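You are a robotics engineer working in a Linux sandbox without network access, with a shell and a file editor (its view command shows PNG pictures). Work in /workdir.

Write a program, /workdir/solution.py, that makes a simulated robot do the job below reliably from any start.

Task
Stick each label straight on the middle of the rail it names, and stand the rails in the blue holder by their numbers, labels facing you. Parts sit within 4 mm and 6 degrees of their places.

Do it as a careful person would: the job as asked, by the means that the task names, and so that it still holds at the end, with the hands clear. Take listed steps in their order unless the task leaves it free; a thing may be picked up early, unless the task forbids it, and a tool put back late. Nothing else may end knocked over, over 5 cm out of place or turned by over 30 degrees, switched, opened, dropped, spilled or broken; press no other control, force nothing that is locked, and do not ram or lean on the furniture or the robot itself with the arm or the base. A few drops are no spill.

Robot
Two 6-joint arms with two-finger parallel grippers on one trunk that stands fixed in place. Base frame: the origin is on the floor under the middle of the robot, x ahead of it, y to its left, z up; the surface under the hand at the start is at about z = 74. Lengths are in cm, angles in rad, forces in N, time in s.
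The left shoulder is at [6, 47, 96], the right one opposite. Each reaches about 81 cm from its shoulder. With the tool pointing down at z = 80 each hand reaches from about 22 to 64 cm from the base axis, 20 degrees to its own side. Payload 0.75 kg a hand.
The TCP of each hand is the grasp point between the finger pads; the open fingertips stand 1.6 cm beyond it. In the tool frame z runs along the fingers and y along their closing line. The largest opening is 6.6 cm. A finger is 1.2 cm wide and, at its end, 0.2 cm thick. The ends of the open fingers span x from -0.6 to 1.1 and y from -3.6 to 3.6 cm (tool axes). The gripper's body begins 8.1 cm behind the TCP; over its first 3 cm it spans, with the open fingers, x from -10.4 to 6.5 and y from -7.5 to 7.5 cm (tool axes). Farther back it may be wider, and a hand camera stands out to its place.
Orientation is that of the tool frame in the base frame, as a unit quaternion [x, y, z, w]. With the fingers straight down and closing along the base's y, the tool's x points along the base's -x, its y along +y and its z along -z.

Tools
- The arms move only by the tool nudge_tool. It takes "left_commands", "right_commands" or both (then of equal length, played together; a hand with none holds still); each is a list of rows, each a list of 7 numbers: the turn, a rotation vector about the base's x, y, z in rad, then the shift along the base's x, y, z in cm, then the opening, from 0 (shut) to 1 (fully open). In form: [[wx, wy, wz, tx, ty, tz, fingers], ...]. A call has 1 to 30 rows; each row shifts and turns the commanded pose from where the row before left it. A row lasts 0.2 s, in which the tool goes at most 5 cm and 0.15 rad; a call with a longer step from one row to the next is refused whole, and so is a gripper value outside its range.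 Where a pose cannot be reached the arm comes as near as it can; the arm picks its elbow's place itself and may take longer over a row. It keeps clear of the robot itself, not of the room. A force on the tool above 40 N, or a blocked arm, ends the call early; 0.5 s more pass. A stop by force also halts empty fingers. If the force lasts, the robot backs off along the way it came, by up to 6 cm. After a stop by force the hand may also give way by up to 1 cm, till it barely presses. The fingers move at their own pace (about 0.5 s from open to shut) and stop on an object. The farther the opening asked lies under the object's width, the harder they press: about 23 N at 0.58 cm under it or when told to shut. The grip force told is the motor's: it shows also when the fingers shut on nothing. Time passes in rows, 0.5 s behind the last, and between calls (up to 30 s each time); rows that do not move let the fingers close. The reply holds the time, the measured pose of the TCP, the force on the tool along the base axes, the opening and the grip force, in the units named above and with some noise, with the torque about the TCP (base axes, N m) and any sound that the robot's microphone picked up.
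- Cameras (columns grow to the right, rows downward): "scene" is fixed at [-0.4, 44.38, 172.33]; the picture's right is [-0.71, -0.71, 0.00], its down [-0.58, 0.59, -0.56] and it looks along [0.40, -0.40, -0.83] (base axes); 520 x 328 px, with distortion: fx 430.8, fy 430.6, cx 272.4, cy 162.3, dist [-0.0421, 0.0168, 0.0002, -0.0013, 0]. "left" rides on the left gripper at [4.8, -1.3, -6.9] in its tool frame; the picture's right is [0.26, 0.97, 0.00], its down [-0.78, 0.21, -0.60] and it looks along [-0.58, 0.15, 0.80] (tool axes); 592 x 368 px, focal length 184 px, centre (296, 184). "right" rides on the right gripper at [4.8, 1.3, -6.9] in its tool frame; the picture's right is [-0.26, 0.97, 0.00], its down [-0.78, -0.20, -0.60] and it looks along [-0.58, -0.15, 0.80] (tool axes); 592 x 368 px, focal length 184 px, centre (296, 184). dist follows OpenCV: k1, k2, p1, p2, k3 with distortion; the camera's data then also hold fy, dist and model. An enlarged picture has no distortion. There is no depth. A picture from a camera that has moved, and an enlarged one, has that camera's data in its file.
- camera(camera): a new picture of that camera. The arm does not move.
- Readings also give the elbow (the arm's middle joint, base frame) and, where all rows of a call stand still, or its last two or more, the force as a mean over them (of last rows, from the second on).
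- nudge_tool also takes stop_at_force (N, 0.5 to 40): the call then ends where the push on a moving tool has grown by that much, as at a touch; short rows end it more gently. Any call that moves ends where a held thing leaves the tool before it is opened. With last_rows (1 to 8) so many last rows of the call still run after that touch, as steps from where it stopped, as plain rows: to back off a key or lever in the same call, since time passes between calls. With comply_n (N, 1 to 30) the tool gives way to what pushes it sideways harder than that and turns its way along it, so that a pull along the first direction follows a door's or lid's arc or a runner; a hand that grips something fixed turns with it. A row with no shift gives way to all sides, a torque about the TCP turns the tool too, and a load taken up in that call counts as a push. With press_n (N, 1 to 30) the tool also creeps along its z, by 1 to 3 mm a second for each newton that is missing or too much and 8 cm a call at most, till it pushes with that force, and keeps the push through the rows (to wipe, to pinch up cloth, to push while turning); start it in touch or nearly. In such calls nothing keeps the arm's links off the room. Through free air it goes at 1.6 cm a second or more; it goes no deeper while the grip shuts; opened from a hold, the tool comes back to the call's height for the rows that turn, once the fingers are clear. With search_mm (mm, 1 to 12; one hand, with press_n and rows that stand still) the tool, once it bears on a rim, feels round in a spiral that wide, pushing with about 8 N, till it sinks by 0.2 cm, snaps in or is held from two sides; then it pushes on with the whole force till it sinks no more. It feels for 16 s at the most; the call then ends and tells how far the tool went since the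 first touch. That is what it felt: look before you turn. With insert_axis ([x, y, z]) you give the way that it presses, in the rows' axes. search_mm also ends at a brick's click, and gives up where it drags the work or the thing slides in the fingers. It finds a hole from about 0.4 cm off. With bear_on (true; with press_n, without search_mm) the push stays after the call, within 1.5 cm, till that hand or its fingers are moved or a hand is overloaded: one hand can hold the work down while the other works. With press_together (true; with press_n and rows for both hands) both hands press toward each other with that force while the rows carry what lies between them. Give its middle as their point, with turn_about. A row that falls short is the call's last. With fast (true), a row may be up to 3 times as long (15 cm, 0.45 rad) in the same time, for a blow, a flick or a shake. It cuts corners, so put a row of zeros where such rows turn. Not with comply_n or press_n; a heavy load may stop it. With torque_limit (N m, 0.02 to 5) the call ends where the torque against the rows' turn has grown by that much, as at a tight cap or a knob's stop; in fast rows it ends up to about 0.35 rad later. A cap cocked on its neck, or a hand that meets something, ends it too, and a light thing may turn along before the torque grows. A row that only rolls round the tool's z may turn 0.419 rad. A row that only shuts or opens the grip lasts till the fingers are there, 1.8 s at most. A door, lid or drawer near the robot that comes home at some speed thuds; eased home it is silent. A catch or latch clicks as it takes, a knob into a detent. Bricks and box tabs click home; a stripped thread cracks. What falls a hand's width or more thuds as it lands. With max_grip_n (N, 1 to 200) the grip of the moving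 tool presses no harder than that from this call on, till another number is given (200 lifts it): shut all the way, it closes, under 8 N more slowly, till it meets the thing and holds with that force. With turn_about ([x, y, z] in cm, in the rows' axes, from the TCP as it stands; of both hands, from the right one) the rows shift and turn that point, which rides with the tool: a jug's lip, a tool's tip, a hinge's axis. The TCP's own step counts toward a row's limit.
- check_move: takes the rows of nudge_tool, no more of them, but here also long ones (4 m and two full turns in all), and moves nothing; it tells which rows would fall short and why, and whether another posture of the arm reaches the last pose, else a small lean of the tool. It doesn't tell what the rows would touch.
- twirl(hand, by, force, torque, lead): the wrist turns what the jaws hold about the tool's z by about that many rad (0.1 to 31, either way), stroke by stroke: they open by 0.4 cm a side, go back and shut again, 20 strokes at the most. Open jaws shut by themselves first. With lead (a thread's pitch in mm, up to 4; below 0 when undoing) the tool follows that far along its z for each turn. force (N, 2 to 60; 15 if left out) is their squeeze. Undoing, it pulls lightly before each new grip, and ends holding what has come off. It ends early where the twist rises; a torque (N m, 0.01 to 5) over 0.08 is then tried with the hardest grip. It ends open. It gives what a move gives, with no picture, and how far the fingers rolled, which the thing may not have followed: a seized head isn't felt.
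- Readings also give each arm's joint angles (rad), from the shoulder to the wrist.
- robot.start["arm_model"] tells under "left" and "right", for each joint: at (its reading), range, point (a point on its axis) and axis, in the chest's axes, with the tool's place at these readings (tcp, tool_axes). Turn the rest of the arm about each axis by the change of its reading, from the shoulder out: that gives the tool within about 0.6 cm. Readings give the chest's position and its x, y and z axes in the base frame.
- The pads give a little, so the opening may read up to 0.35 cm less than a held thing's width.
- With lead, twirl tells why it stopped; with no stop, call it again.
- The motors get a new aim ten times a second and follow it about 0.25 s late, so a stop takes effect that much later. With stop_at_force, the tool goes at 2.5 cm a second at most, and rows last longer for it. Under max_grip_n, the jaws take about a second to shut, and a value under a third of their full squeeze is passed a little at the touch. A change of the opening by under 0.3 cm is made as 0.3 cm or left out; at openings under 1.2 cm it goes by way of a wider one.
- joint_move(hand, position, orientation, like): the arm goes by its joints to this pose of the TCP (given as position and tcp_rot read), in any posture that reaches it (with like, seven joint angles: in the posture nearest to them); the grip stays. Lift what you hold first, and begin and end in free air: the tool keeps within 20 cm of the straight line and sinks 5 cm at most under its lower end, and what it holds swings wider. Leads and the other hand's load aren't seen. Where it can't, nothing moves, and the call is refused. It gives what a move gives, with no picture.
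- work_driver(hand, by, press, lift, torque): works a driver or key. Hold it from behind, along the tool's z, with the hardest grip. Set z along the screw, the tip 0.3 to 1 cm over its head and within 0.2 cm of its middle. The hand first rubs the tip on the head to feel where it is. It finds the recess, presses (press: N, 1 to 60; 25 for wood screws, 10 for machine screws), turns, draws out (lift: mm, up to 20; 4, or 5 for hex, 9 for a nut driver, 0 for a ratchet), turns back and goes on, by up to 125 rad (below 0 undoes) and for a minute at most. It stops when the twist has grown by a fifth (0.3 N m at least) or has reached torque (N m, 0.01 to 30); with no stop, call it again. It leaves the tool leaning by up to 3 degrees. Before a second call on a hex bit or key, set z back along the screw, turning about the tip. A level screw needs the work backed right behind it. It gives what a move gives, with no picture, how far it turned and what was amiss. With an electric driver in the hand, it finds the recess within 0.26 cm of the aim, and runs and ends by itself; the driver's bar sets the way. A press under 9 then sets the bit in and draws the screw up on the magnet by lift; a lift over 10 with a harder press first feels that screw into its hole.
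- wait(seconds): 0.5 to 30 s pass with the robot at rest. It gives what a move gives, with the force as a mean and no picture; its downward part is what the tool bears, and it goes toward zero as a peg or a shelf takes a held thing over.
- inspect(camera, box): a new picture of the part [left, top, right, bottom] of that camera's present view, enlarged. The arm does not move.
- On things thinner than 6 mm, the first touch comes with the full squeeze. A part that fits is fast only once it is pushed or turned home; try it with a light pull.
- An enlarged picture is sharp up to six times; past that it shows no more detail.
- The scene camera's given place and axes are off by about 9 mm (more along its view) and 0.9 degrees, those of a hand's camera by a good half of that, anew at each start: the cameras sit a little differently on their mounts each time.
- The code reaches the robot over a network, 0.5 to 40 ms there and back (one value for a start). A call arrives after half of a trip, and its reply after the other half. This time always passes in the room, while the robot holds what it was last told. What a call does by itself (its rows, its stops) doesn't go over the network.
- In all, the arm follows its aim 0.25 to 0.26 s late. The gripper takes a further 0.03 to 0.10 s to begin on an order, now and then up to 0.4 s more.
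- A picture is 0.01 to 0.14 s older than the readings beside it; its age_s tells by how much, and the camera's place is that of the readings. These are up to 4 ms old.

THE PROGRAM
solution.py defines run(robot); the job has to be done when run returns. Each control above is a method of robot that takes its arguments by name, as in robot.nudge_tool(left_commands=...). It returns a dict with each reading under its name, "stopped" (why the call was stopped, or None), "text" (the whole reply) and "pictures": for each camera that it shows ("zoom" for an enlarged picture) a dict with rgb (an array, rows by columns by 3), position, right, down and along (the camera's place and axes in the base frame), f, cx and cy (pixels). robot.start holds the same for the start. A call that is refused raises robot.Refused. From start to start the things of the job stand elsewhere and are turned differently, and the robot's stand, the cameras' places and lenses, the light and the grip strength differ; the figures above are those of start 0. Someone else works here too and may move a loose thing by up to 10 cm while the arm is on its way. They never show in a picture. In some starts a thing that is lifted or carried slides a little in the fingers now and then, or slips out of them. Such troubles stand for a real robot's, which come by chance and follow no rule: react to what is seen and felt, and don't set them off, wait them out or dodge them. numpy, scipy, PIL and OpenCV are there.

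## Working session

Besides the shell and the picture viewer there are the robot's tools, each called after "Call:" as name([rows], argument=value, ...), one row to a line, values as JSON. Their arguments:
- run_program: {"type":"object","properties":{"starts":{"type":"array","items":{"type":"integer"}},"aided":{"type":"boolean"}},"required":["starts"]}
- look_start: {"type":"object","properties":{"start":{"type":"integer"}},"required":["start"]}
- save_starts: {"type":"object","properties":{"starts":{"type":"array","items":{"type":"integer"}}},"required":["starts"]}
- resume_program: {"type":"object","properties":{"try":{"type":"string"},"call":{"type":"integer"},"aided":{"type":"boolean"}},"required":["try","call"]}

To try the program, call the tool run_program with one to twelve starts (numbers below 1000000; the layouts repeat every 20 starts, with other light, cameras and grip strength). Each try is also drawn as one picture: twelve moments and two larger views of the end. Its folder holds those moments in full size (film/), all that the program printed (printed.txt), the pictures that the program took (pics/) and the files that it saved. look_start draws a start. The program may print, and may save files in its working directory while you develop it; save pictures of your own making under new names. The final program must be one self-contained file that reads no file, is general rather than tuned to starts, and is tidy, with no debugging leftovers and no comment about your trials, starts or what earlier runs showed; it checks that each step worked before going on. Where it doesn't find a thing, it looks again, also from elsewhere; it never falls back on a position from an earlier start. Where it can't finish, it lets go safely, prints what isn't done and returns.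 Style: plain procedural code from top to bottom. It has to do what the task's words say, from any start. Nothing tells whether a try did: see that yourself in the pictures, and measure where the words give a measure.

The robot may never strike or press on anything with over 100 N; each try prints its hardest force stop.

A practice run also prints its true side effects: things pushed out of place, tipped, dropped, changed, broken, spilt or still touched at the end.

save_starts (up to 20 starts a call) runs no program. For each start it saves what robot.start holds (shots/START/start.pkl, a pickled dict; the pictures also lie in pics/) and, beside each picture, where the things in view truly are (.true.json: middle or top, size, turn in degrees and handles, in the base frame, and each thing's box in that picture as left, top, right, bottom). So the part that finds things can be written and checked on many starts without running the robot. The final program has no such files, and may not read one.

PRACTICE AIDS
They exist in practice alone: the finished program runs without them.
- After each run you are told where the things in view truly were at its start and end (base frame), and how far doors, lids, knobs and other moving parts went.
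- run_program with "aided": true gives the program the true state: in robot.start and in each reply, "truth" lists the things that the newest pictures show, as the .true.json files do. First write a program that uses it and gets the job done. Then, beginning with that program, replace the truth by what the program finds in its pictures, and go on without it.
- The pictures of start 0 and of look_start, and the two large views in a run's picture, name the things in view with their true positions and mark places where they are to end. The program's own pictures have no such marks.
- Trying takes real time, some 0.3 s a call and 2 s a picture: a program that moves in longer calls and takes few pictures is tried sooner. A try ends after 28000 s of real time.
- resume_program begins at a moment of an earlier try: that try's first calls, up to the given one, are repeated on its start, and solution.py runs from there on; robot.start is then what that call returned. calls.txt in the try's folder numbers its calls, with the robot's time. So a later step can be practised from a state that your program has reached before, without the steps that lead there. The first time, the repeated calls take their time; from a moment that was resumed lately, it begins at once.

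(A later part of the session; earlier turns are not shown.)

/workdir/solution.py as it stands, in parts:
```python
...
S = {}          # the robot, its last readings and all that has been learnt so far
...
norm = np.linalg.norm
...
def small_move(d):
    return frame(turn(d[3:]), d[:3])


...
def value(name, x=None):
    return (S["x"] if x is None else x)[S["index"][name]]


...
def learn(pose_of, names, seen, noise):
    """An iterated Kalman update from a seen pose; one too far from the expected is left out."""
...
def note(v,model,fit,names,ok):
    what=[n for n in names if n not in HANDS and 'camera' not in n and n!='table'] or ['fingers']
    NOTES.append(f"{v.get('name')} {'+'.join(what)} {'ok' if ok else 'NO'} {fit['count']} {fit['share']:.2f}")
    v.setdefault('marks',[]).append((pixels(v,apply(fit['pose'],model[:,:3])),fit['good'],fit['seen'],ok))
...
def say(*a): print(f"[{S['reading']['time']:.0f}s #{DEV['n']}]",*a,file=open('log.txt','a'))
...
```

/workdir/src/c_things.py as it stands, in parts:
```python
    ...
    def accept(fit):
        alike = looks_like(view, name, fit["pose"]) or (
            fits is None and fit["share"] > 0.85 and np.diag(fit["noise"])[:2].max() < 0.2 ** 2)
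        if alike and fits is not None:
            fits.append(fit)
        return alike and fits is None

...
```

```bash
cd /workdir; cat src/b_see.py src/c_things.py src/d_room.py | grep -v '# DEV$'
```

```text
# ---------------------------------------------------------------- edges in pictures

FINGER_EDGES = [((0.83, 0.16, 1.6), (1.67, 1.9, -2.5), 20), ((0.85, 0.01, 1.5), (-0.124, 0, 1.47), 8),
                ((-0.124, 0, 1.47), (-1.718, 0.434, -2.995), 20)]
FINGER_HULLS = [[(0.85, 0, 1.55), (0.83, 0.16, 1.6), (-0.15, 0, 1.5), (1.67, 1.9, -2.5), (1.65, 0.4, -2.5),
                 (-3.05, 0.8, -6.7), (-3.05, 3, -6.7), (2.05, 2.8, -4.5)],
                [(1.65, 0.4, -2.5), (1.75, 2.4, -2.7), (2.65, 0.5, -3.6), (2.65, 2.4, -3.6), (2.95, 0.6, -4.4),
                 (2.95, 2.5, -4.4), (2.75, 0.7, -6), (2.75, 2.7, -6), (-1.25, 0.7, -6.7), (-1.25, 3, -6.7)]]


def camera_frame(picture):
    U, _, V = np.linalg.svd(np.stack([picture["right"], picture["down"], picture["along"]], 1))
    return frame(U @ V, picture["position"])


def look(hand, box=None):
    """A picture of the hand's camera, or an enlarged part of its view."""
    if box is None:
        picture = S["robot"].camera(camera=hand)["pictures"][hand]
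    else:
        picture = S["robot"].inspect(camera=hand, box=[int(v) for v in box])["pictures"]["zoom"]
    q = joints(hand)
    view = dict(picture, hand=hand, q=q, gap=gap(hand),
                read=camera_frame(picture) @ inv(S["mount"][hand]) @ inv(forward(hand, q)),
                light=cv2.GaussianBlur(picture["rgb"].astype(np.float32), (0, 0), 0.7) + 12)
    view["hidden"] = finger_mask(view)
    return view


def mount(hand, x=None):
    e = value(hand + " camera", x)
    return S["mount"][hand] @ small_move(e)


def camera_pose(view, x=None):
    hand, q = view["hand"], view["q"]
    return view["read"] @ forward(hand, q + joint_errors(hand, q, x)) @ mount(hand, x)


def pixels(view, points):
    """Where points given in the camera's axes appear."""
    depth = np.maximum(points[..., 2:], 0.5)
    return view["f"] * points[..., :2] / depth + [view["cx"] - 0.5, view["cy"] - 0.5]


def sample(image, uv, outside=None):
    uv = uv.astype(np.float32)
    border = cv2.BORDER_REPLICATE if outside is None else cv2.BORDER_CONSTANT
    return cv2.remap(image, uv[..., 0], uv[..., 1], cv2.INTER_LINEAR, borderMode=border, borderValue=outside or 0)


def on_finger(points, side, opening):
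    return (np.array(points, float) + [0, opening / 2, 0]) * [1, side, 1]


def cover(view, mask, points, grow=0):
    """Paint the outline of points given in the camera's axes into a mask."""
    hull = cv2.convexHull(np.clip(pixels(view, points), -20000, 20000).astype(np.int32))
    cv2.fillConvexPoly(mask, hull, 1)
    if grow:
        cv2.polylines(mask, [hull], True, 1, int(2 * grow * view["f"] / 184) + 1)


def finger_mask(view):
    mask = np.zeros(view["rgb"].shape[:2], np.uint8)
    for side in (1, -1):
        for hull in FINGER_HULLS:
            cover(view, mask, apply(inv(mount(view["hand"])), on_finger(hull, side, view["gap"])), 2.5)
    return mask


def edge(a, b, inside, sign, count):
    """Points on an edge; each row: place, direction, way to the inside, +1 / -1 / 0 for a
    brighter / darker / unknown inside."""
    a, b = np.array(a, float), np.array(b, float)
    along = unit(b - a)
    inward = unit(inside - a - ((inside - a) @ along) * along)
    return np.array([np.r_[a + (b - a) * (k + 0.5) / count, along, inward, sign] for k in range(count)])


def outline(corners, sign, spacing=0.25, sides=(0, 1, 2, 3)):
    C = np.array(corners, float)
    return np.vstack([edge(C[k], C[(k + 1) % 4], C.mean(0), sign, max(2, int(norm(C[k] - C[(k + 1) % 4]) / spacing)))
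                      for k in sides])


def rectangle(x0, x1, y0, y1, z=0):
    return [(x0, y0, z), (x1, y0, z), (x1, y1, z), (x0, y1, z)]


def moved(model, T):
    return np.c_[apply(T, model[:, :3]), model[:, 3:6] @ T[:3, :3].T, model[:, 6:9] @ T[:3, :3].T, model[:, 9]]


def find_edges(view, model, T, radius, hidden):
    """The strongest edge across each model point: its place, normal, weight, and if it's in sight."""
    points = apply(T, model[:, :3])
    uv = pixels(view, points)
    along = pixels(view, apply(T, model[:, :3] + 0.01 * model[:, 3:6])) - uv
    along /= norm(along, axis=1)[:, None] + 1e-9
    normal = np.c_[-along[:, 1], along[:, 0]]
    inward = pixels(view, apply(T, model[:, :3] + 0.01 * model[:, 6:9])) - uv
    normal *= np.where((inward * normal).sum(1) < 0, -1, 1)[:, None]
    s = np.arange(-radius - 1, radius + 1.01, 0.5)
    across = uv[:, None] + s[None, :, None] * normal[:, None]
    profile = np.mean([sample(view["light"], across + k * along[:, None]) for k in (-3, -1.5, 0, 1.5, 3)], axis=0)
    slope, s = (profile[:, 4:] - profile[:, :-4]) / profile.mean(1, keepdims=True), s[2:-2]
    greenness = slope @ np.float32((-0.5, 1, -0.5))
    strength = np.where(model[:, 9:] * slope.mean(2) < 0, 0, np.sqrt((slope ** 2).mean(2) + 1.5 * greenness ** 2))
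    low, mid, high = strength[:, :-2], strength[:, 1:-1], strength[:, 2:]
    peaks = np.sqrt(mid) * (mid >= np.maximum(low, high)) * (1 - 0.4 * (s[1:-1] / radius) ** 2)
    best = (np.arange(len(model)), peaks.argmax(1))
    low, mid, high = low[best], mid[best], high[best]
    offset = s[1:-1][best[1]] + 0.25 * np.clip((low - high) / np.minimum(low - 2 * mid + high, -1e-6), -1, 1)
    found = uv + offset[:, None] * normal
    size = np.array(view["rgb"].shape[1::-1])
    seen = (uv > 2).all(1) & (uv < size - 3).all(1) & (points[:, 2] > 1)
    if hidden is not None:
        seen &= sample(hidden, np.stack([uv, found], 1)).max(1) == 0
    return found, normal, seen * (peaks[best] > 0) * np.clip((mid - 0.025) / 0.08, 0, 1), seen


def fit_edges(view, model, expected, spread, radii, hidden, start=None):
    """The pose, in the camera's axes, that lays the model on the picture's edges.  spread is the
    covariance of the expected pose."""
    T, stiffness = (expected if start is None else start), inv(spread)
    for radius in radii:
        found, normal, weight, seen = find_edges(view, model, T, radius, hidden)
        for share in (0.6, 0.4, 0.3, 0.25):
            points = apply(T, model[:, :3])
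            error = ((pixels(view, points) - found) * normal).sum(1)
            depth = np.maximum(points[:, 2:], 0.5)
            slope = (np.c_[normal, -(normal * points[:, :2]).sum(1) / depth[:, 0]] * view["f"] / depth) @ T[:3, :3]
            J = np.c_[slope, np.cross(model[:, :3], slope)]
            scale = max(0.7, radius * share)
            w = weight / (1 + (error / scale) ** 2) ** 2 / (4 * scale ** 2)
            information = J.T @ (J * w[:, None])
            T = T @ small_move(-np.linalg.solve(information + stiffness,
                                                J.T @ (w * error) + stiffness @ difference(expected, T)))
    good = (weight > 0.2) & (np.abs(error) < 1.2)
    return dict(pose=T, information=information, good=good, seen=seen, count=good.sum(),
                share=good.sum() / max(seen.sum(), 1))


def search_edges(view, model, expected, spread, hidden):
    """Like fit_edges, but from several first guesses where the expected pose is vague."""
    points = model[::7, :3]
    uv = pixels(view, apply(expected, points))
    inside = (uv > 0).all(1) & (uv < view["rgb"].shape[1::-1]).all(1)
    root, chance = np.linalg.cholesky(spread), np.random.default_rng(0)
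    guesses = [expected @ small_move(root @ chance.normal(size=6)) for _ in range(48)]
    blur = np.mean([norm(pixels(view, apply(T, points)) - uv, axis=1)[inside].mean() for T in guesses]
                   ) if inside.any() else 0
    radii = [r for r in (12, 8, 5) if r < 2.5 * blur + 3] + [3, 2, 2]
    best = fit_edges(view, model, expected, 4 * spread, radii, hidden)
    starts = [(expected, (3, 2, 2))] + [(T, radii) for T in guesses[:max(0, int(2 * blur - 6))]]
    for T, radii in starts:
        if best["share"] > 0.87 and best["count"] > 40:
            break
        best = max(best, fit_edges(view, model, expected, 4 * spread, radii, hidden, T), key=lambda f: f["count"])
    return best


def measure(view, model, pose_of, names, hidden, slack=(0.05, 0.003), least=(30, 0.55), accept=None):
    """Find a model near where the filter expects it in the picture, and learn from that."""
    if len(model) < least[0]:
        return False
    expected, H = sensitivity(pose_of, names, S["x"])
    floor = np.diag(np.repeat(slack, 3) ** 2)
    fit = search_edges(view, model, expected, H @ S["P"] @ H.T + 4 * floor, hidden)
    fit["noise"] = inv(fit["information"] + np.diag([0.01] * 3 + [1] * 3)) + floor
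    ok = (fit["count"] >= least[0] and fit["share"] >= least[1] and (accept is None or accept(fit))
          and learn(pose_of, names, fit["pose"], fit["noise"]))
    return ok


def fingers_model(opening):
    return np.vstack([edge(*on_finger([a, b, (0.15, 0.6, -0.6)], side, opening), -1, count)[1:-1]
                      for side in (1, -1) for a, b, count in FINGER_EDGES])


def measure_fingers(hand, views):
    """Learn how the camera sits, from the pose at which it finds the fingers best in all the pictures."""
    def pose_of(x):
        return inv(mount(hand, x))

    def fits_near(T):
        spread = np.diag(np.repeat((0.03, 0.003), 3) ** 2)
        return [fit_edges(view, fingers_model(view["gap"]), T, spread, (3, 2), None) for view in views]

    expected, H = sensitivity(pose_of, [hand + " camera"], S["x"])
    found = [search_edges(view, fingers_model(view["gap"]), shift(*off) @ expected, H @ S["P"] @ H.T, None)["pose"]
             for view, off in zip(cycle(views), product((0, -0.6, 0.6), (0, -0.6, 0.6), (0, -1.2, 1.2)))]
    best = max(found, key=lambda T: sum(fit["count"] for fit in fits_near(T)))
    add_unknown(hand + " camera", difference(S["mount"][hand], inv(best)), np.repeat((0.05, 0.005), 3))
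    for view in views:
        measure(view, fingers_model(view["gap"]), pose_of, [hand + " camera"], None, (0.015, 0.002), (50, 0.7))


# ---------------------------------------------------------------- the things

RAIL_LENGTH = {"grey": 15.0, "oak": 18.0, "white": 21.0, "walnut": 24.0}
RAIL_WIDTH, RAIL_THICKNESS = 5.5, 1.8
LABEL_PITCH, OVERHANG, DISPENSER_HEIGHT = 6.0, 2.4, 7.55
POCKET_PITCH, HOLDER_HEIGHT, POCKET_FLOOR = 7.17, 4.8, 0.8
SWATCH = (-0.07, 1.75, 1.07, 2.78)
LABEL_MODEL = np.vstack([outline(rectangle(-2, 2, -3, 3), 1), outline(rectangle(*SWATCH), -1)])
ON_FACE = shift(z=RAIL_THICKNESS / 2)
PLATFORM = (shift(-15, 0, 80.5), np.array([33.0, 60.0, 3.0]))       # the robot's own


def place(name, x=None):
    """Frame of a thing on the table: x to its right, y along it or away from its front."""
    px, py, yaw, rise, pitch, roll = value(name, x)
    height = DISPENSER_HEIGHT if name == "dispenser" else 0 if name == "holder" else RAIL_THICKNESS / 2
    return shift(px, py, value("table", x)[0] + height + rise) @ about_z(yaw) @ about_x(pitch) @ about_y(roll)


def set_place(name, T, spread=(0.3, 0.3, 0.02), leaning=False):
    """Things lie flat, but for a rail that has fallen on something."""
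    lean = np.array([T[2, 3] - value("table")[0] - RAIL_THICKNESS / 2, *np.arcsin(0.999 * T[2, 1::-1]) * (1, -1)])
    add_unknown(name, [T[0, 3], T[1, 3], yaw_of(T[:2, 0]), *lean * leaning],
                [*spread, *np.multiply((0.4, 0.05, 0.05), leaning)])
    S["where"][name] = "table"


def leans(name):
    return S["where"].get(name) == "table" and value(name)[3:].any()


def label_slot(k):
    return shift((k - 1.5) * LABEL_PITCH)


def pocket(number, x=None):
    return place("holder", x) @ shift((number - 2.5) * POCKET_PITCH, 0, POCKET_FLOOR)


def standing(name, x=None):
    """Frame of a rail that stands in its pocket with the label to the front."""
    return pocket(S["number"][name], x) @ shift(z=RAIL_LENGTH[name] / 2) @ about_x(np.pi / 2)


def in_hand(x=None):
    """The held rail's frame in the tool's; it may have slid and turned between the pads."""
    pads = shift(*apply(S["grasp"], TIP - (0, 0, 0.7)))
    return inv(S["grasp"]) @ pads @ small_move(value("slip", x)) @ inv(pads)


def pose(name):
    where = S["where"][name]
    return place(name) if where == "table" else standing(name) if where == "holder" else tool_pose(where) @ in_hand()


def shape(name):
    """The boxes that make up a thing: middle and half sizes."""
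    if name == "holder":
        return [(shift(z=2.4), np.array([14.75, 2.0, 2.4])), (shift(z=0.4), np.array([17.2, 3.3, 0.4]))]
    if name == "dispenser":
        return [(shift(0, 4.15, -3.8), np.array([12.5, 4.75, 3.75]))]
    return [(np.eye(4), np.array([RAIL_WIDTH, RAIL_LENGTH[name], RAIL_THICKNESS]) / 2)]


def boxes(but=()):
    return [PLATFORM] + [(pose(name) @ B, half) for name in S["where"] if name not in but for B, half in shape(name)]


def corners(half):
    return np.array([(a, b, c) for a in (1, -1) for b in (1, -1) for c in (1, -1)]) * half


def blocked(eye, points, obstacles, grow):
    """Which points are hidden from the eye by one of the boxes."""
    hit = np.zeros(points.shape[:-1], bool)
    for B, half in obstacles:
        start = apply(inv(B), eye)
        way = apply(inv(B), points) - start + 1e-9
        near, far = (-np.sign(way) * (half + grow) - start) / way, (np.sign(way) * (half + grow) - start) / way
        hit |= np.maximum(near.max(-1), 0) < np.minimum(far.min(-1), 1)
    return hit


def model_of(name):
    """All the edges of a thing."""
    if name == "dispenser":
        parts = [outline(rectangle(-11.95, 11.95, -0.6, 8.38), 1, 0.4, (1, 2, 3))]
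        parts += [moved(LABEL_MODEL, T) for T in S["on liner"].values()]
    elif name == "holder":
        parts = [outline(rectangle(-14.73, 14.73, -2, 2, HOLDER_HEIGHT), 0, 0.5, (1, 2, 3)),
                 outline(rectangle(-17.2, 17.2, -3.3, 3.3, POCKET_FLOOR), 0, 0.8)]
        for k in range(4):
            middle = shift((k - 1.5) * POCKET_PITCH)
            parts += [moved(outline(rectangle(-3.11, 3.11, -1.21, 1.21, HOLDER_HEIGHT), -1, 0.35), middle),
                      moved(outline(rectangle(-1.53, 1.53, 1.12, 3.97, 2.0), 1), middle @ about_x(np.pi / 2))]
    else:
        ends = corners(shape(name)[0][1])
        parts = [edge(a, b, np.zeros(3), 0, int(norm(a - b) * (2.5 if a[1] != b[1] else 4)))[1:-1]
                 for a in ends for b in ends if (a != b).sum() == 1 and (a >= b).all()]
    return np.vstack(parts)


def with_label(name):
    """A thing's edges and those of its label, which tell its ends apart; on white only the swatch shows."""
    if name not in S["on rail"]:
        return model_of(name)
    label = outline(rectangle(*SWATCH), -1, 0.12) if name == "white" else LABEL_MODEL
    return np.vstack([model_of(name), moved(label, S["on rail"][name])])


def in_sight(view, name, T, model):
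    """The part of a thing's model that nothing hides when the thing is at T."""
    eye, points = camera_pose(view)[:3, 3], apply(T, model[:, :3])
    own = [(T @ B, half) for B, half in shape(name)]
    return model[~blocked(eye, points, own, -0.04) & ~blocked(eye, points, boxes([name]), 0.15)]


# ---------------------------------------------------------------- finding things by colour
< truncated lines 321-390 >
...    height, inner, outer = RAIL_THICKNESS, half - 0.3, half + 0.7
    plan, twin = from_above(view, height, [name]), {"white": "grey", "grey": "white"}.get(name)
    if is_placed(twin) and S["where"][twin] == "table":
        on_twin = (np.abs((GRID - place(twin)[:2, 3]) @ place(twin)[:2, :2]) < shape(twin)[0][1][:2] + 1.5).all(2)
        plan[on_twin & (plan == KINDS.index("grey"))] = KINDS.index("other")
    alike = coloured_like(name, plan).astype(np.float32)
    inside = 2 * alike - (plan != KINDS.index("unseen"))
    around = np.float32([{"table": 1, "oak": 0, "walnut": 0, "unseen": 0}.get(k, -1) for k in KINDS])[plan]
    around[alike > 0] = -2
    if alike.sum() * CELL ** 2 < 1.5 * inner[0] * inner[1]:
        return None
    steps = np.arange(-44, 45) * CELL
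    square, best = np.stack(np.meshgrid(steps, steps), -1), (1.0, None)
    for yaw in rad(np.arange(-180, 0, 4)):
        local = square @ about_z(yaw)[:2, :2]
        off = np.abs(local)
        body, ring = (off < inner).all(2), (off < np.add(outer, 1.5)).all(2) & (off > outer).any(2)
        if name == "dispenser":
            ring &= local[..., 1] > -inner[1]       # the labels stand out there
        elif name in S["on rail"]:
            body &= (off > (2.3, 3.3)).any(2)
        filled, framed = cv2.filter2D(inside, -1, body / body.sum()), cv2.filter2D(around, -1, ring / ring.sum())
        score = (filled + framed) * (filled > 0.55) * (framed > 0.25)
        if score.max() > best[0]:
            best = score.max(), shift(*GRID.reshape(-1, 2)[score.argmax()], value("table")[0] + height / 2) @ about_z(yaw)
    if best[1] is None:
        return None
    return best[1] @ (shift(y=-3.7) if name == "dispenser" else np.eye(4))


def looks_like(view, name, T):
    """Whether the ends of a thing at T, in the camera's axes, would lie on pixels of its colour."""
    if name == "holder":
        points = [(x, y, HOLDER_HEIGHT) for x in (11, 12, 13, 14) for y in (-1.6, 1.6)]
    elif name == "dispenser":
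        points = [(x, y, 0) for x in (8, 9, 10, 11) for y in (4, 5, 6, 7.5)]
    else:
        points = [(x, RAIL_LENGTH[name] / 2 - y, 0.9) for x in (-2, 0, 2) for y in (0.6, 1.4, 2.2, 3.5)]
    points = apply(T, np.r_[points, np.multiply(points, (1, -1, 1) if name in RAIL_LENGTH else (-1, 1, 1))])
    C = camera_pose(view)
    seen = kinds_at(view, points[None])[0][~blocked(C[:3, 3], apply(C, points), boxes([name]), 0.3)]
    return coloured_like(name, seen).sum() >= 0.75 * (seen != KINDS.index("unseen")).sum()


def refine(view, name, fits=None):
    """Measure a thing near its known place; given a list, only put the fit in there."""
    def accept(fit):
        alike = looks_like(view, name, fit["pose"]) or (
            fits is None and fit["share"] > 0.85 and np.diag(fit["noise"])[:2].max() < 0.2 ** 2)
        if alike and fits is not None:
            fits.append(fit)
        return alike and fits is None

    hand, way = view["hand"], camera_pose(view)[:3, 3] - place(name)[:3, 3]
    model = in_sight(view, name, place(name), model_of(name) if fits is None else with_label(name))
    return norm(way) < np.clip(way[2] / 0.45, 25, 58) and measure(
        view, model, lambda x: inv(camera_pose(view, x)) @ place(name, x),
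        [hand, hand + " camera", name, "table"], view["hidden"], least=(60, 0.62), accept=accept)


def look_alikes(view, name, T):
    """The poses at which a thing looks much as it does lying at T."""
    if name not in RAIL_LENGTH:
        return [T @ shift(k * (POCKET_PITCH if name == "holder" else LABEL_PITCH)) for k in (0, -1, 1)]
    ray = camera_pose(view)[:3, 3] - T[:3, 3]
    return [shift(*ray / ray[2] * RAIL_LENGTH[name] / 2 * abs(np.sin(tilt))) @ T @ about_z(yaw) @ about_x(tilt)
            for yaw in ((0, np.pi) if name in S["on rail"] else (0,))
            for tilt in rad((0, 5, -5, 12, -12, 19, -19, 27, -27) if name in S["fallen"] else (0,))]


def discover(view, name):
    """Look for a thing anywhere in the picture; if it isn't where it was, forget its old place."""
    guess, hand, fits = spot(view, name), view["hand"], []
    if guess is None:
        return False
    known = S["where"].get(name) == "table" and name not in S["lost"]
    if known and name in RAIL_LENGTH and guess[:2, 0] @ place(name)[:2, 0] < 0:
        guess = guess @ about_z(np.pi)
    before = S["x"].copy(), S["P"].copy(), dict(S["index"]), dict(S["where"])
    for T in look_alikes(view, name, guess) + ([place(name)] if known else []):
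        set_place(name, T, (0.7, 0.7, 0.04), leaning=T[2, 2] < 0.999)
        refine(view, name, fits)
    S["x"], S["P"], S["index"], S["where"] = before
    merit, fit = max(((f["count"] * f["share"], f) for f in fits), key=lambda pair: pair[0], default=(0, None))
    if fit is None or fit["share"] < 0.7:
        return False
    finding = (lambda x: inv(camera_pose(view, x)) @ place(name, x), [hand, hand + " camera", name, "table"],
               fit["pose"], fit["noise"])
    if known and learn(*finding):
        S["merit"][name] = max(merit, S["merit"][name])
        return True
    T = camera_pose(view) @ fit["pose"]
    if known and merit < S["merit"][name] and (             # the holder is fixed, and nothing wanders far
            name == "holder" or fit["share"] < 0.8 or norm(T[:2, 3] - place(name)[:2, 3]) > 14):
        return False
    S["merit"][name] = merit
    set_place(name, T, (5, 5, 0.3), leaning=name in S["fallen"] and T[2, 3] > guess[2, 3] + 0.35)
    learn(*finding)
    return True


def is_standing(view, name):
    """Whether a rail is seen in its pocket, where it may lean a little."""
    foot = shift(y=-RAIL_LENGTH[name] / 2)
    model = moved(in_sight(view, name, standing(name), model_of(name)), inv(foot))
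    eye = apply(inv(standing(name)), camera_pose(view)[:3, 3])
    if len(model) < 60 or norm(eye) > 35 or eye[2] < 0.2 * norm(eye):
        return False
    expected = inv(camera_pose(view)) @ standing(name) @ foot
    fit = search_edges(view, model, expected, np.diag(np.square((0.25, 0.2, 0.25, 0.03, 0.02, 0.015))), view["hidden"])
    off = difference(expected, fit["pose"])
    good = fit["count"] > 60 and fit["share"] > 0.82 and norm(off[:3]) < 1.2 and norm(off[3:]) < 0.17
    return good


def find(view, name):
    return (S["where"].get(name) == "table" and refine(view, name)) or discover(view, name)


def begin(robot):
    S.clear()
    S.update({"robot": robot, "reading": robot.start, "x": np.zeros(0), "P": np.zeros((0, 0)),
              "on liner": {k: label_slot(k) for k in range(4)}, "label in hand": None, "working": None, "pushed": 0,
              "to clutter": np.where(GRID[..., 0] < 50, 50 - GRID[..., 0], 0)})
    S.update({key: set() for key in ("lost", "fallen", "tried", "held back", "pressed", "true")})
    S.update({key: {} for key in ("index", "grip", "lead", "mount", "where", "merit", "on rail", "missed", "table tones")})
    add_unknown("table", [74.0], [0.15])
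    for hand in HANDS:
        S["grip"][hand], S["lead"][hand] = 1.0, np.zeros(6)
        S["mount"][hand] = inv(forward(hand, joints(hand))) @ camera_frame(robot.start["pictures"][hand])
        S["table tones"][hand] = np.array([4.7, 0.1, 0.1])
        add_unknown(hand, np.zeros(8), [0.008, 0.012, 0.012, 0.03, 0.025, 0.05, 0.004, 0.006])
        add_unknown(hand + " camera", np.zeros(6), [0.3, 0.3, 0.7, 0.008, 0.008, 0.008])


# ---------------------------------------------------------------- keeping clear

# balls (x, y, z, radius) that fill a shut finger, the hand and a label held by its end
FINGER_BALLS = np.array([(0.05, 0.1, 1.4, 0.2), (0.7, 0.1, 1.4, 0.2), (-0.2, 0.3, 0.5, 0.3), (0.8, 0.35, 0.5, 0.35),
                         (-0.4, 0.5, -0.6, 0.45), (0.8, 0.6, -0.6, 0.55), (-0.7, 0.8, -2, 0.7), (0.9, 1, -2, 0.9),
                         (-1, 1.3, -4, 1.2), (1.5, 1.4, -4, 1.4), (-1.3, 1.6, -6.3, 1.6), (1.3, 1.6, -6.3, 1.6)])
HAND_BALLS = np.array([(x, y, -9.4, 1.7) for x in (-1, 1.2) for y in (-6.2, -3.7, -1.2, 1.2, 3.7, 6.2)]
                      + [(5.4, -1.3, -7.7, 1.6), (5.4, 1.3, -7.7, 1.6), (-8.6, 0, -11.9, 2.9), (-4.8, 0, -13, 2.4),
                         (0, 0, -12.5, 3.2), (0, 0, -16, 3.6), (0, 0, -20, 3.8)])
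LABEL_BALLS = np.array([(x, 0, z, 0.6) for x in (-1.2, 0.4, 2) for z in (2.6, 4.4, 6.2)])
HAND_BOXES = [(shift(z=-2.5), (2, 2, 4)), (shift(-2, 0, -15), (9, 7.5, 8))]
CLUTTER_TOP = 101.0
WRIST_BEND = 0.25       # the wrist is kept this far from straight, where the robot can't steer it
EASY_RANGE = np.array([[-2.97, -1.73, 0.6, -2.97, WRIST_BEND, -2.97], [2.97, 1.15, 2.86, 2.97, 2.14, 2.97]])


def map_table(views):
    """From several pictures: how far each cell is from the table's rim, and from unknown things on it."""
    plans = np.array([from_above(view, 0, ()) for view in views])
    green = cv2.morphologyEx(np.uint8((plans == KINDS.index("table")).any(0)), cv2.MORPH_OPEN, np.ones((5, 5)))
    _, parts, sizes, _ = cv2.connectedComponentsWithStats(green)
    top = np.zeros_like(green)
    cv2.fillConvexPoly(top, cv2.convexHull(cv2.findNonZero(np.uint8(parts == 1 + sizes[1:, 4].argmax()))), 1)
    clutter = top * (1 - green) * (plans != KINDS.index("unseen")).any(0)
    clutter = cv2.morphologyEx(clutter, cv2.MORPH_OPEN, np.ones((9, 9)))
    S["to rim"], S["to clutter"] = (cv2.distanceTransform(m, cv2.DIST_L2, 5) * CELL for m in (top, 1 - clutter))


def on_map(name, points):
    cells = np.clip(np.rint((points[:, :2] - GRID[0, 0]) / CELL).astype(int), 0, np.array(GRID.shape[1::-1]) - 1)
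    return S[name][cells[:, 1], cells[:, 0]]


def rail_balls(name, T):
    end = RAIL_LENGTH[name] / 2 - 0.7
    middles = apply(T, [(x, y, 0) for x in (-2.05, 0, 2.05) for y in np.linspace(-end, end, int(end) + 2)])
    return np.c_[middles, np.full(len(middles), 0.9)]


def room(but=(), hands=()):
    """The boxes to keep clear of, stacked for room_around."""
    frames, halves = zip(*boxes(but), *[(tool_pose(hand) @ B, half) for hand in hands for B, half in HAND_BOXES])
    return inv(np.array(frames)), np.array(halves)


def room_around(balls, obstacles):
    """How near the balls come to each of the boxes, and to the unknown things."""
    frames, halves = obstacles
    points = balls[:, :3]
    out = np.abs(points @ frames[:, :3, :3].transpose(0, 2, 1) + frames[:, None, :3, 3]) - halves[:, None]
    to_boxes = norm(np.maximum(out, 0), axis=2) + np.minimum(out.max(2), 0)
    to_clutter = np.maximum(on_map("to clutter", points), points[:, 2] - CLUTTER_TOP)
    return (np.vstack([to_boxes, to_clutter]) - balls[:, 3]).min(1)


def clearance(hand, q, obstacles, opening, load=None):
    """How near the arm, and the balls that it carries, come to each obstacle, to the arm itself and to the
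    table, which the fingers' ends may touch."""
    q = q + joint_errors(hand, q)
    T, shoulder = forward(hand, q), SHOULDER[hand]
    finger = FINGER_BALLS + (0, opening / 2, 0, 0)
    tool = np.vstack([finger, finger * (1, -1, 1, 1), HAND_BALLS] + ([] if load is None else [load]))
    tool[:, :3] = apply(T, tool[:, :3])
    elbow = apply(shift(*shoulder) @ about_z(q[0]) @ about_y(q[1] + ELBOW_BEND), (0, 0, UPPER_ARM))
    forearm = np.c_[np.linspace(elbow, apply(T, (0, 0, -HAND)), 6), np.full(6, 3.6)]
    trunk = np.vstack([np.c_[np.linspace(shoulder, elbow, 7)[:6], [4.5, 4, 3.5, 3, 3, 3]], (*shoulder[:2], 87, 7)])
    to_self = norm(tool[:, None, :3] - trunk[:, :3], axis=2) - tool[:, 3:] - trunk[:, 3]
    body = tool[2 * len(finger):2 * len(finger) + len(HAND_BALLS)]
    lowest = min((body[:, 2] - body[:, 3]).min(), (tool[:, 2] - tool[:, 3]).min() + 1)
    return np.r_[room_around(np.vstack([tool, forearm]), obstacles), to_self.min(), lowest - value("table")[0]]


def reach(hand, T):
    """Joint readings for a pose at which the arm works well; None if there are none."""
    q = joints_for(hand, T)
    return q if q is not None and (q > EASY_RANGE[0]).all() and (q < EASY_RANGE[1]).all() else None


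def passable(hand, poses, obstacles, opening, least, load=None, step=2.5):
    """Whether the arm can go straight through the poses with more than the least clearance."""
    if any(reach(hand, T) is None for T in poses):
        return False
    path = line(hand, [poses[0], *poses], step)
    return bool(path) and all(q[4] > WRIST_BEND and clearance(hand, q, obstacles, opening, load).min() > least
                              for q in path)


def held_by(hand):
    return [name for name, where in S["where"].items() if where == hand]


def route(hand, goal, margin):
    """A joint path to a pose that keeps clear of everything, rising over things where needed."""
    held = held_by(hand)
    load = rail_balls(held[0], in_hand()) if held else LABEL_BALLS if S["label in hand"] and hand == "right" else None
    obstacles, opening = room(held, set(HANDS) - {hand}), max(gap(hand), S["grip"][hand] * FULL_GAP)
    start, end = joints(hand), joints_for(hand, goal)
    if end is None:
        return None
    ends = [(forward(hand, q), clearance(hand, q, obstacles, opening, load)) for q in (start, end)]

    low = np.minimum(EASY_RANGE[0], np.minimum(start, end) - 0.05)
    high = np.maximum(EASY_RANGE[1], np.maximum(start, end) + 0.05)

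    def clear(path):
        for q in path:
            T = forward(hand, q)
            needed = np.minimum(*[near - 0.3 + 0.1 * norm(T[:3, 3] - E[:3, 3]) for E, near in ends]).clip(max=margin)
            if (q < low).any() or (q > high).any() or (clearance(hand, q, obstacles, opening, load) < needed).any():
                return False
        return True

    def by_joints(*stops):
        return [q for a, b in zip(stops, stops[1:])
                for q in np.linspace(a, b, int(np.abs((b - a) * (50, 50, 40, 20, 25, 12)).max() / 2.5) + 2)[1:]]

    here = tool_pose(hand)
    rises = sorted(((a, b) for a in (0, 4, 8, 14, 20) for b in (0, 4, 8, 14, 20)), key=sum)
    for a, b in rises if held else ():
        path = line(hand, [here, shift(z=a) @ here, shift(z=b) @ goal, goal], 2.5)
        if path and clear(path):
            return path
    for a, b in rises:
        up, down = line(hand, [here, shift(z=a) @ here]), line(hand, [shift(z=b) @ goal] * 2 + [goal])
        if up and down and clear(path := up + by_joints(up[-1], down[0]) + down):
            return path
    chance = np.random.default_rng(0)
    for _ in range(300):
        stops = [q + chance.normal((0, -0.3, -0.1, 0, 0.2, 0), (0.2, 0.2, 0.2, 0.3, 0.3, 0.3)) for q in (start, end)]
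        stops = np.clip(stops, *EASY_RANGE)
        if clear(stops) and clear(path := by_joints(start, *stops, end)):
            return path
    return None


def travel(hand, goal, within=0.4, margin=2.0):
    path = route(hand, goal, margin)
    if path is None:
        raise Trouble(f"the {hand} arm finds no free way")
    if not follow(hand, path, 2.6 if held_by(hand) else 4.5):
        raise Trouble(f"the {hand} arm was stopped on its way")
    settle(hand, path[-1], within)
```

```bash
cd /workdir && cat fin.sh && ls src && grep -n -B8 -A3 "return ok" src/b_see* && grep -n -B8 -A3 "return good" src/c_things*; grep -n "DEV" src/* | head -50
```

```text
cd /workdir; cat src/[a-z]_*.py | grep -v '# DEV$' > solution.py; python3 -m py_compile solution.py; python3 -m pyflakes solution.py 2>&1 | head; grep -n 'DEV\|say(\|show(' solution.py; wc -l solution.py
a_base.py
b_see.py
c_things.py
d_room.py
dev.py
e_survey.py
f_plan.py
g_rails.py
h_labels.py
i_job.py
170-        return False
171-    expected, H = sensitivity(pose_of, names, S["x"])
172-    floor = np.diag(np.repeat(slack, 3) ** 2)
173-    fit = search_edges(view, model, expected, H @ S["P"] @ H.T + 4 * floor, hidden)
174-    fit["noise"] = inv(fit["information"] + np.diag([0.01] * 3 + [1] * 3)) + floor
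175-    ok = (fit["count"] >= least[0] and fit["share"] >= least[1] and (accept is None or accept(fit))
176-          and learn(pose_of, names, fit["pose"], fit["noise"]))
177-    note(view, model, fit, names, ok)  # DEV
178:    return ok
179-
180-
181-def fingers_model(opening):
295-    eye = apply(inv(standing(name)), camera_pose(view)[:3, 3])
296-    if len(model) < 60 or norm(eye) > 35 or eye[2] < 0.2 * norm(eye):
297-        return False
298-    expected = inv(camera_pose(view)) @ standing(name) @ foot
299-    fit = search_edges(view, model, expected, np.diag(np.square((0.25, 0.2, 0.25, 0.03, 0.02, 0.015))), view["hidden"])
300-    off = difference(expected, fit["pose"])
301-    good = fit["count"] > 60 and fit["share"] > 0.82 and norm(off[:3]) < 1.2 and norm(off[3:]) < 0.17
302-    note(view, model, fit, ["standing"], good); say("standing", off.round(2), fit["count"], round(fit["share"], 2))  # DEV
303:    return good
304-
305-
306-def find(view, name):
src/a_base.py:217:            stop_note(hand)  # DEV
src/a_base.py:326:    show("dab", hand)  # DEV
src/b_see.py:29:    log_view(view)  # DEV
src/b_see.py:177:    note(view, model, fit, names, ok)  # DEV
src/c_things.py:302:    note(view, model, fit, ["standing"], good); say("standing", off.round(2), fit["count"], round(fit["share"], 2))  # DEV
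src/dev.py:6:VIEWS={}; NOTES=[]; DEV=dict(n=0,tag='',save=True)
src/dev.py:8:    DEV['n']+=1; v['name']=n=f"{DEV['n']:03d}{DEV['tag']}"; v['x']=S['x'].copy(); v['index']=dict(S['index']); VIEWS[n]=v
src/dev.py:9:    if DEV['n']>30:
src/dev.py:26:    u,v=proj(DEV.get('scene') or S['robot'].start['pictures']['scene'],P)[0]; r=S['robot'].inspect(camera='scene',box=[int(b) for b in [max(0,u-half*1.58),max(0,v-half),min(520,u+half*1.58),min(328,v+half)]])
src/dev.py:36:def say(*a): print(f"[{S['reading']['time']:.0f}s #{DEV['n']}]",*a,file=open('log.txt','a'))
src/dev.py:42:    if not DEV.get('zoom'): return
src/dev.py:43:    r=S['robot'].inspect(camera=h,box=[196,90,376,202]); k=DEV['z']=DEV.get('z',0)+1
src/dev.py:51:    DEV['scene']=robot.camera(camera='scene')['pictures']['scene']
src/dev.py:58:    DEV['m']=DEV.get('m',0)+1; r=S['robot'].inspect(camera='scene',box=[100,60,480,300]); cv2.imwrite(f"m{DEV['m']}.png",r['pictures']['zoom']['rgb'][...,::-1]); say('  truth',truth(name+' rail',r) and [truth(name+' rail',r)[k] for k in('centre','yaw','tilt')])
src/dev.py:72:    if 'trace' not in DEV: return
src/dev.py:73:    tr=DEV['trace']; name,T=tr[:2]; t=[a for a in S['reading'].get('truth',[]) if a['name']==name+' rail label']
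src/dev.py:83:    if 'rt' not in DEV: return
src/dev.py:84:    tr=DEV['rt']; name,T=tr[:2]; get=lambda n:next((a for a in S['reading'].get('truth',[]) if a['name']==n),None)
src/e_survey.py:157:    say("match", name, best[:2].round(2), np.degrees(best[2:]).round(1), likeness.max().round(2))  # DEV
src/e_survey.py:186:    say(colour_cost.round(1).tolist(), number_cost.round(1).tolist(), S["number"])  # DEV
src/f_plan.py:80:    say("short", short)  # DEV
src/g_rails.py:13:    say("check", name, off[[0, 1, 5]].round(2), seen)  # DEV
src/g_rails.py:53:                say("slip", value("slip").round(2))  # DEV
src/g_rails.py:55:        say("held rail not measured")  # DEV
src/g_rails.py:86:    show("shut", hand)  # DEV
src/g_rails.py:149:    say("end", apply(inv(over_pocket(name, 0) @ shift(y=-RAIL_LENGTH[name] / 2)) @ pose(name), (0, -RAIL_LENGTH[name] / 2, 0)).round(2), S["reading"][hand + "_ft_force"])  # DEV
src/h_labels.py:21:        trace(); rtrace()  # DEV
src/h_labels.py:63:    say("push", [shortfall("right", planned @ poses) for poses in ways])  # DEV
src/h_labels.py:70:    say("pushing", apply(inv(T) @ tool_pose("right"), TIP).round(2), S["reading"]["right_ft_force"]); look("right")  # DEV
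src/h_labels.py:77:    say("pushed", difference(T, place("dispenser")).round(2))  # DEV
src/h_labels.py:108:    say("pick", name, way_in[0][1])  # DEV
src/h_labels.py:118:    DEV["trace"] = [name, T]; trace()  # DEV
src/h_labels.py:121:    say("pinch", gap("right"), S["reading"]["right_grip_force"], S["reading"]["right_ft_force"])  # DEV
src/h_labels.py:122:    trace(); say("trace", *DEV.pop("trace")[3:])  # DEV
src/h_labels.py:126:    depth_truth(name)  # DEV
src/h_labels.py:155:    view["marks"] = bare.get("marks", [])  # DEV
src/h_labels.py:156:    say("tip", apply(inv(place(name) @ ON_FACE) @ tool_pose("right"), TIP - (0, gap("right") / 2, 0)).round(2), rail_error(name))  # DEV
src/h_labels.py:212:    DEV["before"] = (place(name), None if seen is None else errors(seen))  # DEV
src/h_labels.py:232:            say("SETBACK pin")  # DEV
src/h_labels.py:236:            say("pin", apply(inv(T) @ tool_pose("left"), TIP).round(2)); both("pinned")  # DEV
src/h_labels.py:239:        say("SETBACK pin", len(ways), apply(inv(T) @ tool_pose("left"), TIP).round(2), joints("left"), S["reading"]["text"][-300:])  # DEV
src/h_labels.py:247:    DEV["rt"] = [name, place(name) @ ON_FACE]; rtrace()  # DEV
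src/h_labels.py:251:        say("rt", *DEV.pop("rt")[3:]); both("off")  # DEV
src/h_labels.py:258:    DEV["rt"] = [name, place(name) @ ON_FACE]; rtrace()  # DEV
src/h_labels.py:261:    rtrace()  # DEV
src/h_labels.py:265:    rtrace("P"); say("rt", *DEV.pop("rt")[3:])  # DEV
src/h_labels.py:282:        say("aim", errors(aim).round(2), caught)  # DEV
src/h_labels.py:287:        say("peel")  # DEV
src/h_labels.py:293:        say("SETBACK alone")  # DEV
src/h_labels.py:306:    seen, _ = sight_label(name)  # DEV
```

```bash
cd /workdir && rm -rf src_old13 && cp -r src src_old13 && python3 - <<'E'
import re
p='src/b_see.py'; s=open(p).read()
a='''    ok = (fit["count"] >= least[0] and fit["share"] >= least[1] and (accept is None or accept(fit))
          and learn(pose_of, names, fit["pose"], fit["noise"]))
    note(view, model, fit, names, ok)  # DEV
    return ok
'''
b='''    return (fit["count"] >= least[0] and fit["share"] >= least[1] and (accept is None or accept(fit))
            and learn(pose_of, names, fit["pose"], fit["noise"]))
'''
assert a in s; open(p,'w').write(s.replace(a,b))
p='src/c_things.py'; s=open(p).read()
a='''    good = fit["count"] > 60 and fit["share"] > 0.82 and norm(off[:3]) < 1.2 and norm(off[3:]) < 0.17
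    note(view, model, fit, ["standing"], good); say("standing", off.round(2), fit["count"], round(fit["share"], 2))  # DEV
    return good
'''
b='''    return fit["count"] > 60 and fit["share"] > 0.82 and norm(off[:3]) < 1.2 and norm(off[3:]) < 0.17
'''
assert a in s; open(p,'w').write(s.replace(a,b))
E
grep -n -A10 "^def mount" src/*.py; bash fin.sh; python3 unused.py; diff final_v1.py solution.py
```

```text
src/b_see.py:33:def mount(hand, x=None):
src/b_see.py-34-    e = value(hand + " camera", x)
src/b_see.py-35-    return S["mount"][hand] @ small_move(e)
src/b_see.py-36-
src/b_see.py-37-
src/b_see.py-38-def camera_pose(view, x=None):
src/b_see.py-39-    hand, q = view["hand"], view["q"]
src/b_see.py-40-    return view["read"] @ forward(hand, q + joint_errors(hand, q, x)) @ mount(hand, x)
src/b_see.py-41-
src/b_see.py-42-
src/b_see.py-43-def pixels(view, points):
python3.13: No module named pyflakes
2065 solution.py
unused top ['run']
dups []
long []
{'to rim': 1, 'to clutter': 1}
503,505c503,504
<     ok = (fit["count"] >= least[0] and fit["share"] >= least[1] and (accept is None or accept(fit))
<           and learn(pose_of, names, fit["pose"], fit["noise"]))
<     return ok
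---
>     return (fit["count"] >= least[0] and fit["share"] >= least[1] and (accept is None or accept(fit))
>             and learn(pose_of, names, fit["pose"], fit["noise"]))
829,830c828
<     good = fit["count"] > 60 and fit["share"] > 0.82 and norm(off[:3]) < 1.2 and norm(off[3:]) < 0.17
<     return good
---
>     return fit["count"] > 60 and fit["share"] > 0.82 and norm(off[:3]) < 1.2 and norm(off[3:]) < 0.17
1835a1834,1839
> def caught_on_tip(name, aim):
>     """Whether a label had to come lower, before it began to stick, than one held between the pads would.
>     It is then caught on a fingertip, and would come along if that were drawn back."""
>     return present_row(place(name) @ ON_FACE)[3] < 1.4 - 0.65 * aim[1, 3]
> 
> 
1898a1903
>         caught = caught_on_tip(name, aim)
1905c1910
<     if pin_label(name):
---
>     if not caught and pin_label(name):
```

```bash
cd /workdir && python3 - <<'E'
p='src/b_see.py'; s=open(p).read()
a='''    e = value(hand + " camera", x)
    return S["mount"][hand] @ small_move(e)
'''
b='''    return S["mount"][hand] @ small_move(value(hand + " camera", x))
'''
assert a in s; open(p,'w').write(s.replace(a,b))
E
bash fin.sh; python3 unused.py; cp solution.py final_v2.py; grep -n "to rim\|to clutter" solution.py
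```

```text
python3.13: No module named pyflakes
2064 solution.py
unused top ['run']
dups []
long []
{'to rim': 1, 'to clutter': 1}
838:              "to clutter": np.where(GRID[..., 0] < 50, 50 - GRID[..., 0], 0)})
875:    S["to rim"], S["to clutter"] = (cv2.distanceTransform(m, cv2.DIST_L2, 5) * CELL for m in (top, 1 - clutter))
901:    to_clutter = np.maximum(on_map("to clutter", points), points[:, 2] - CLUTTER_TOP)
1324:    return min(room_around(balls, obstacles).min(), on_map("to rim", balls).min() - 1)
```

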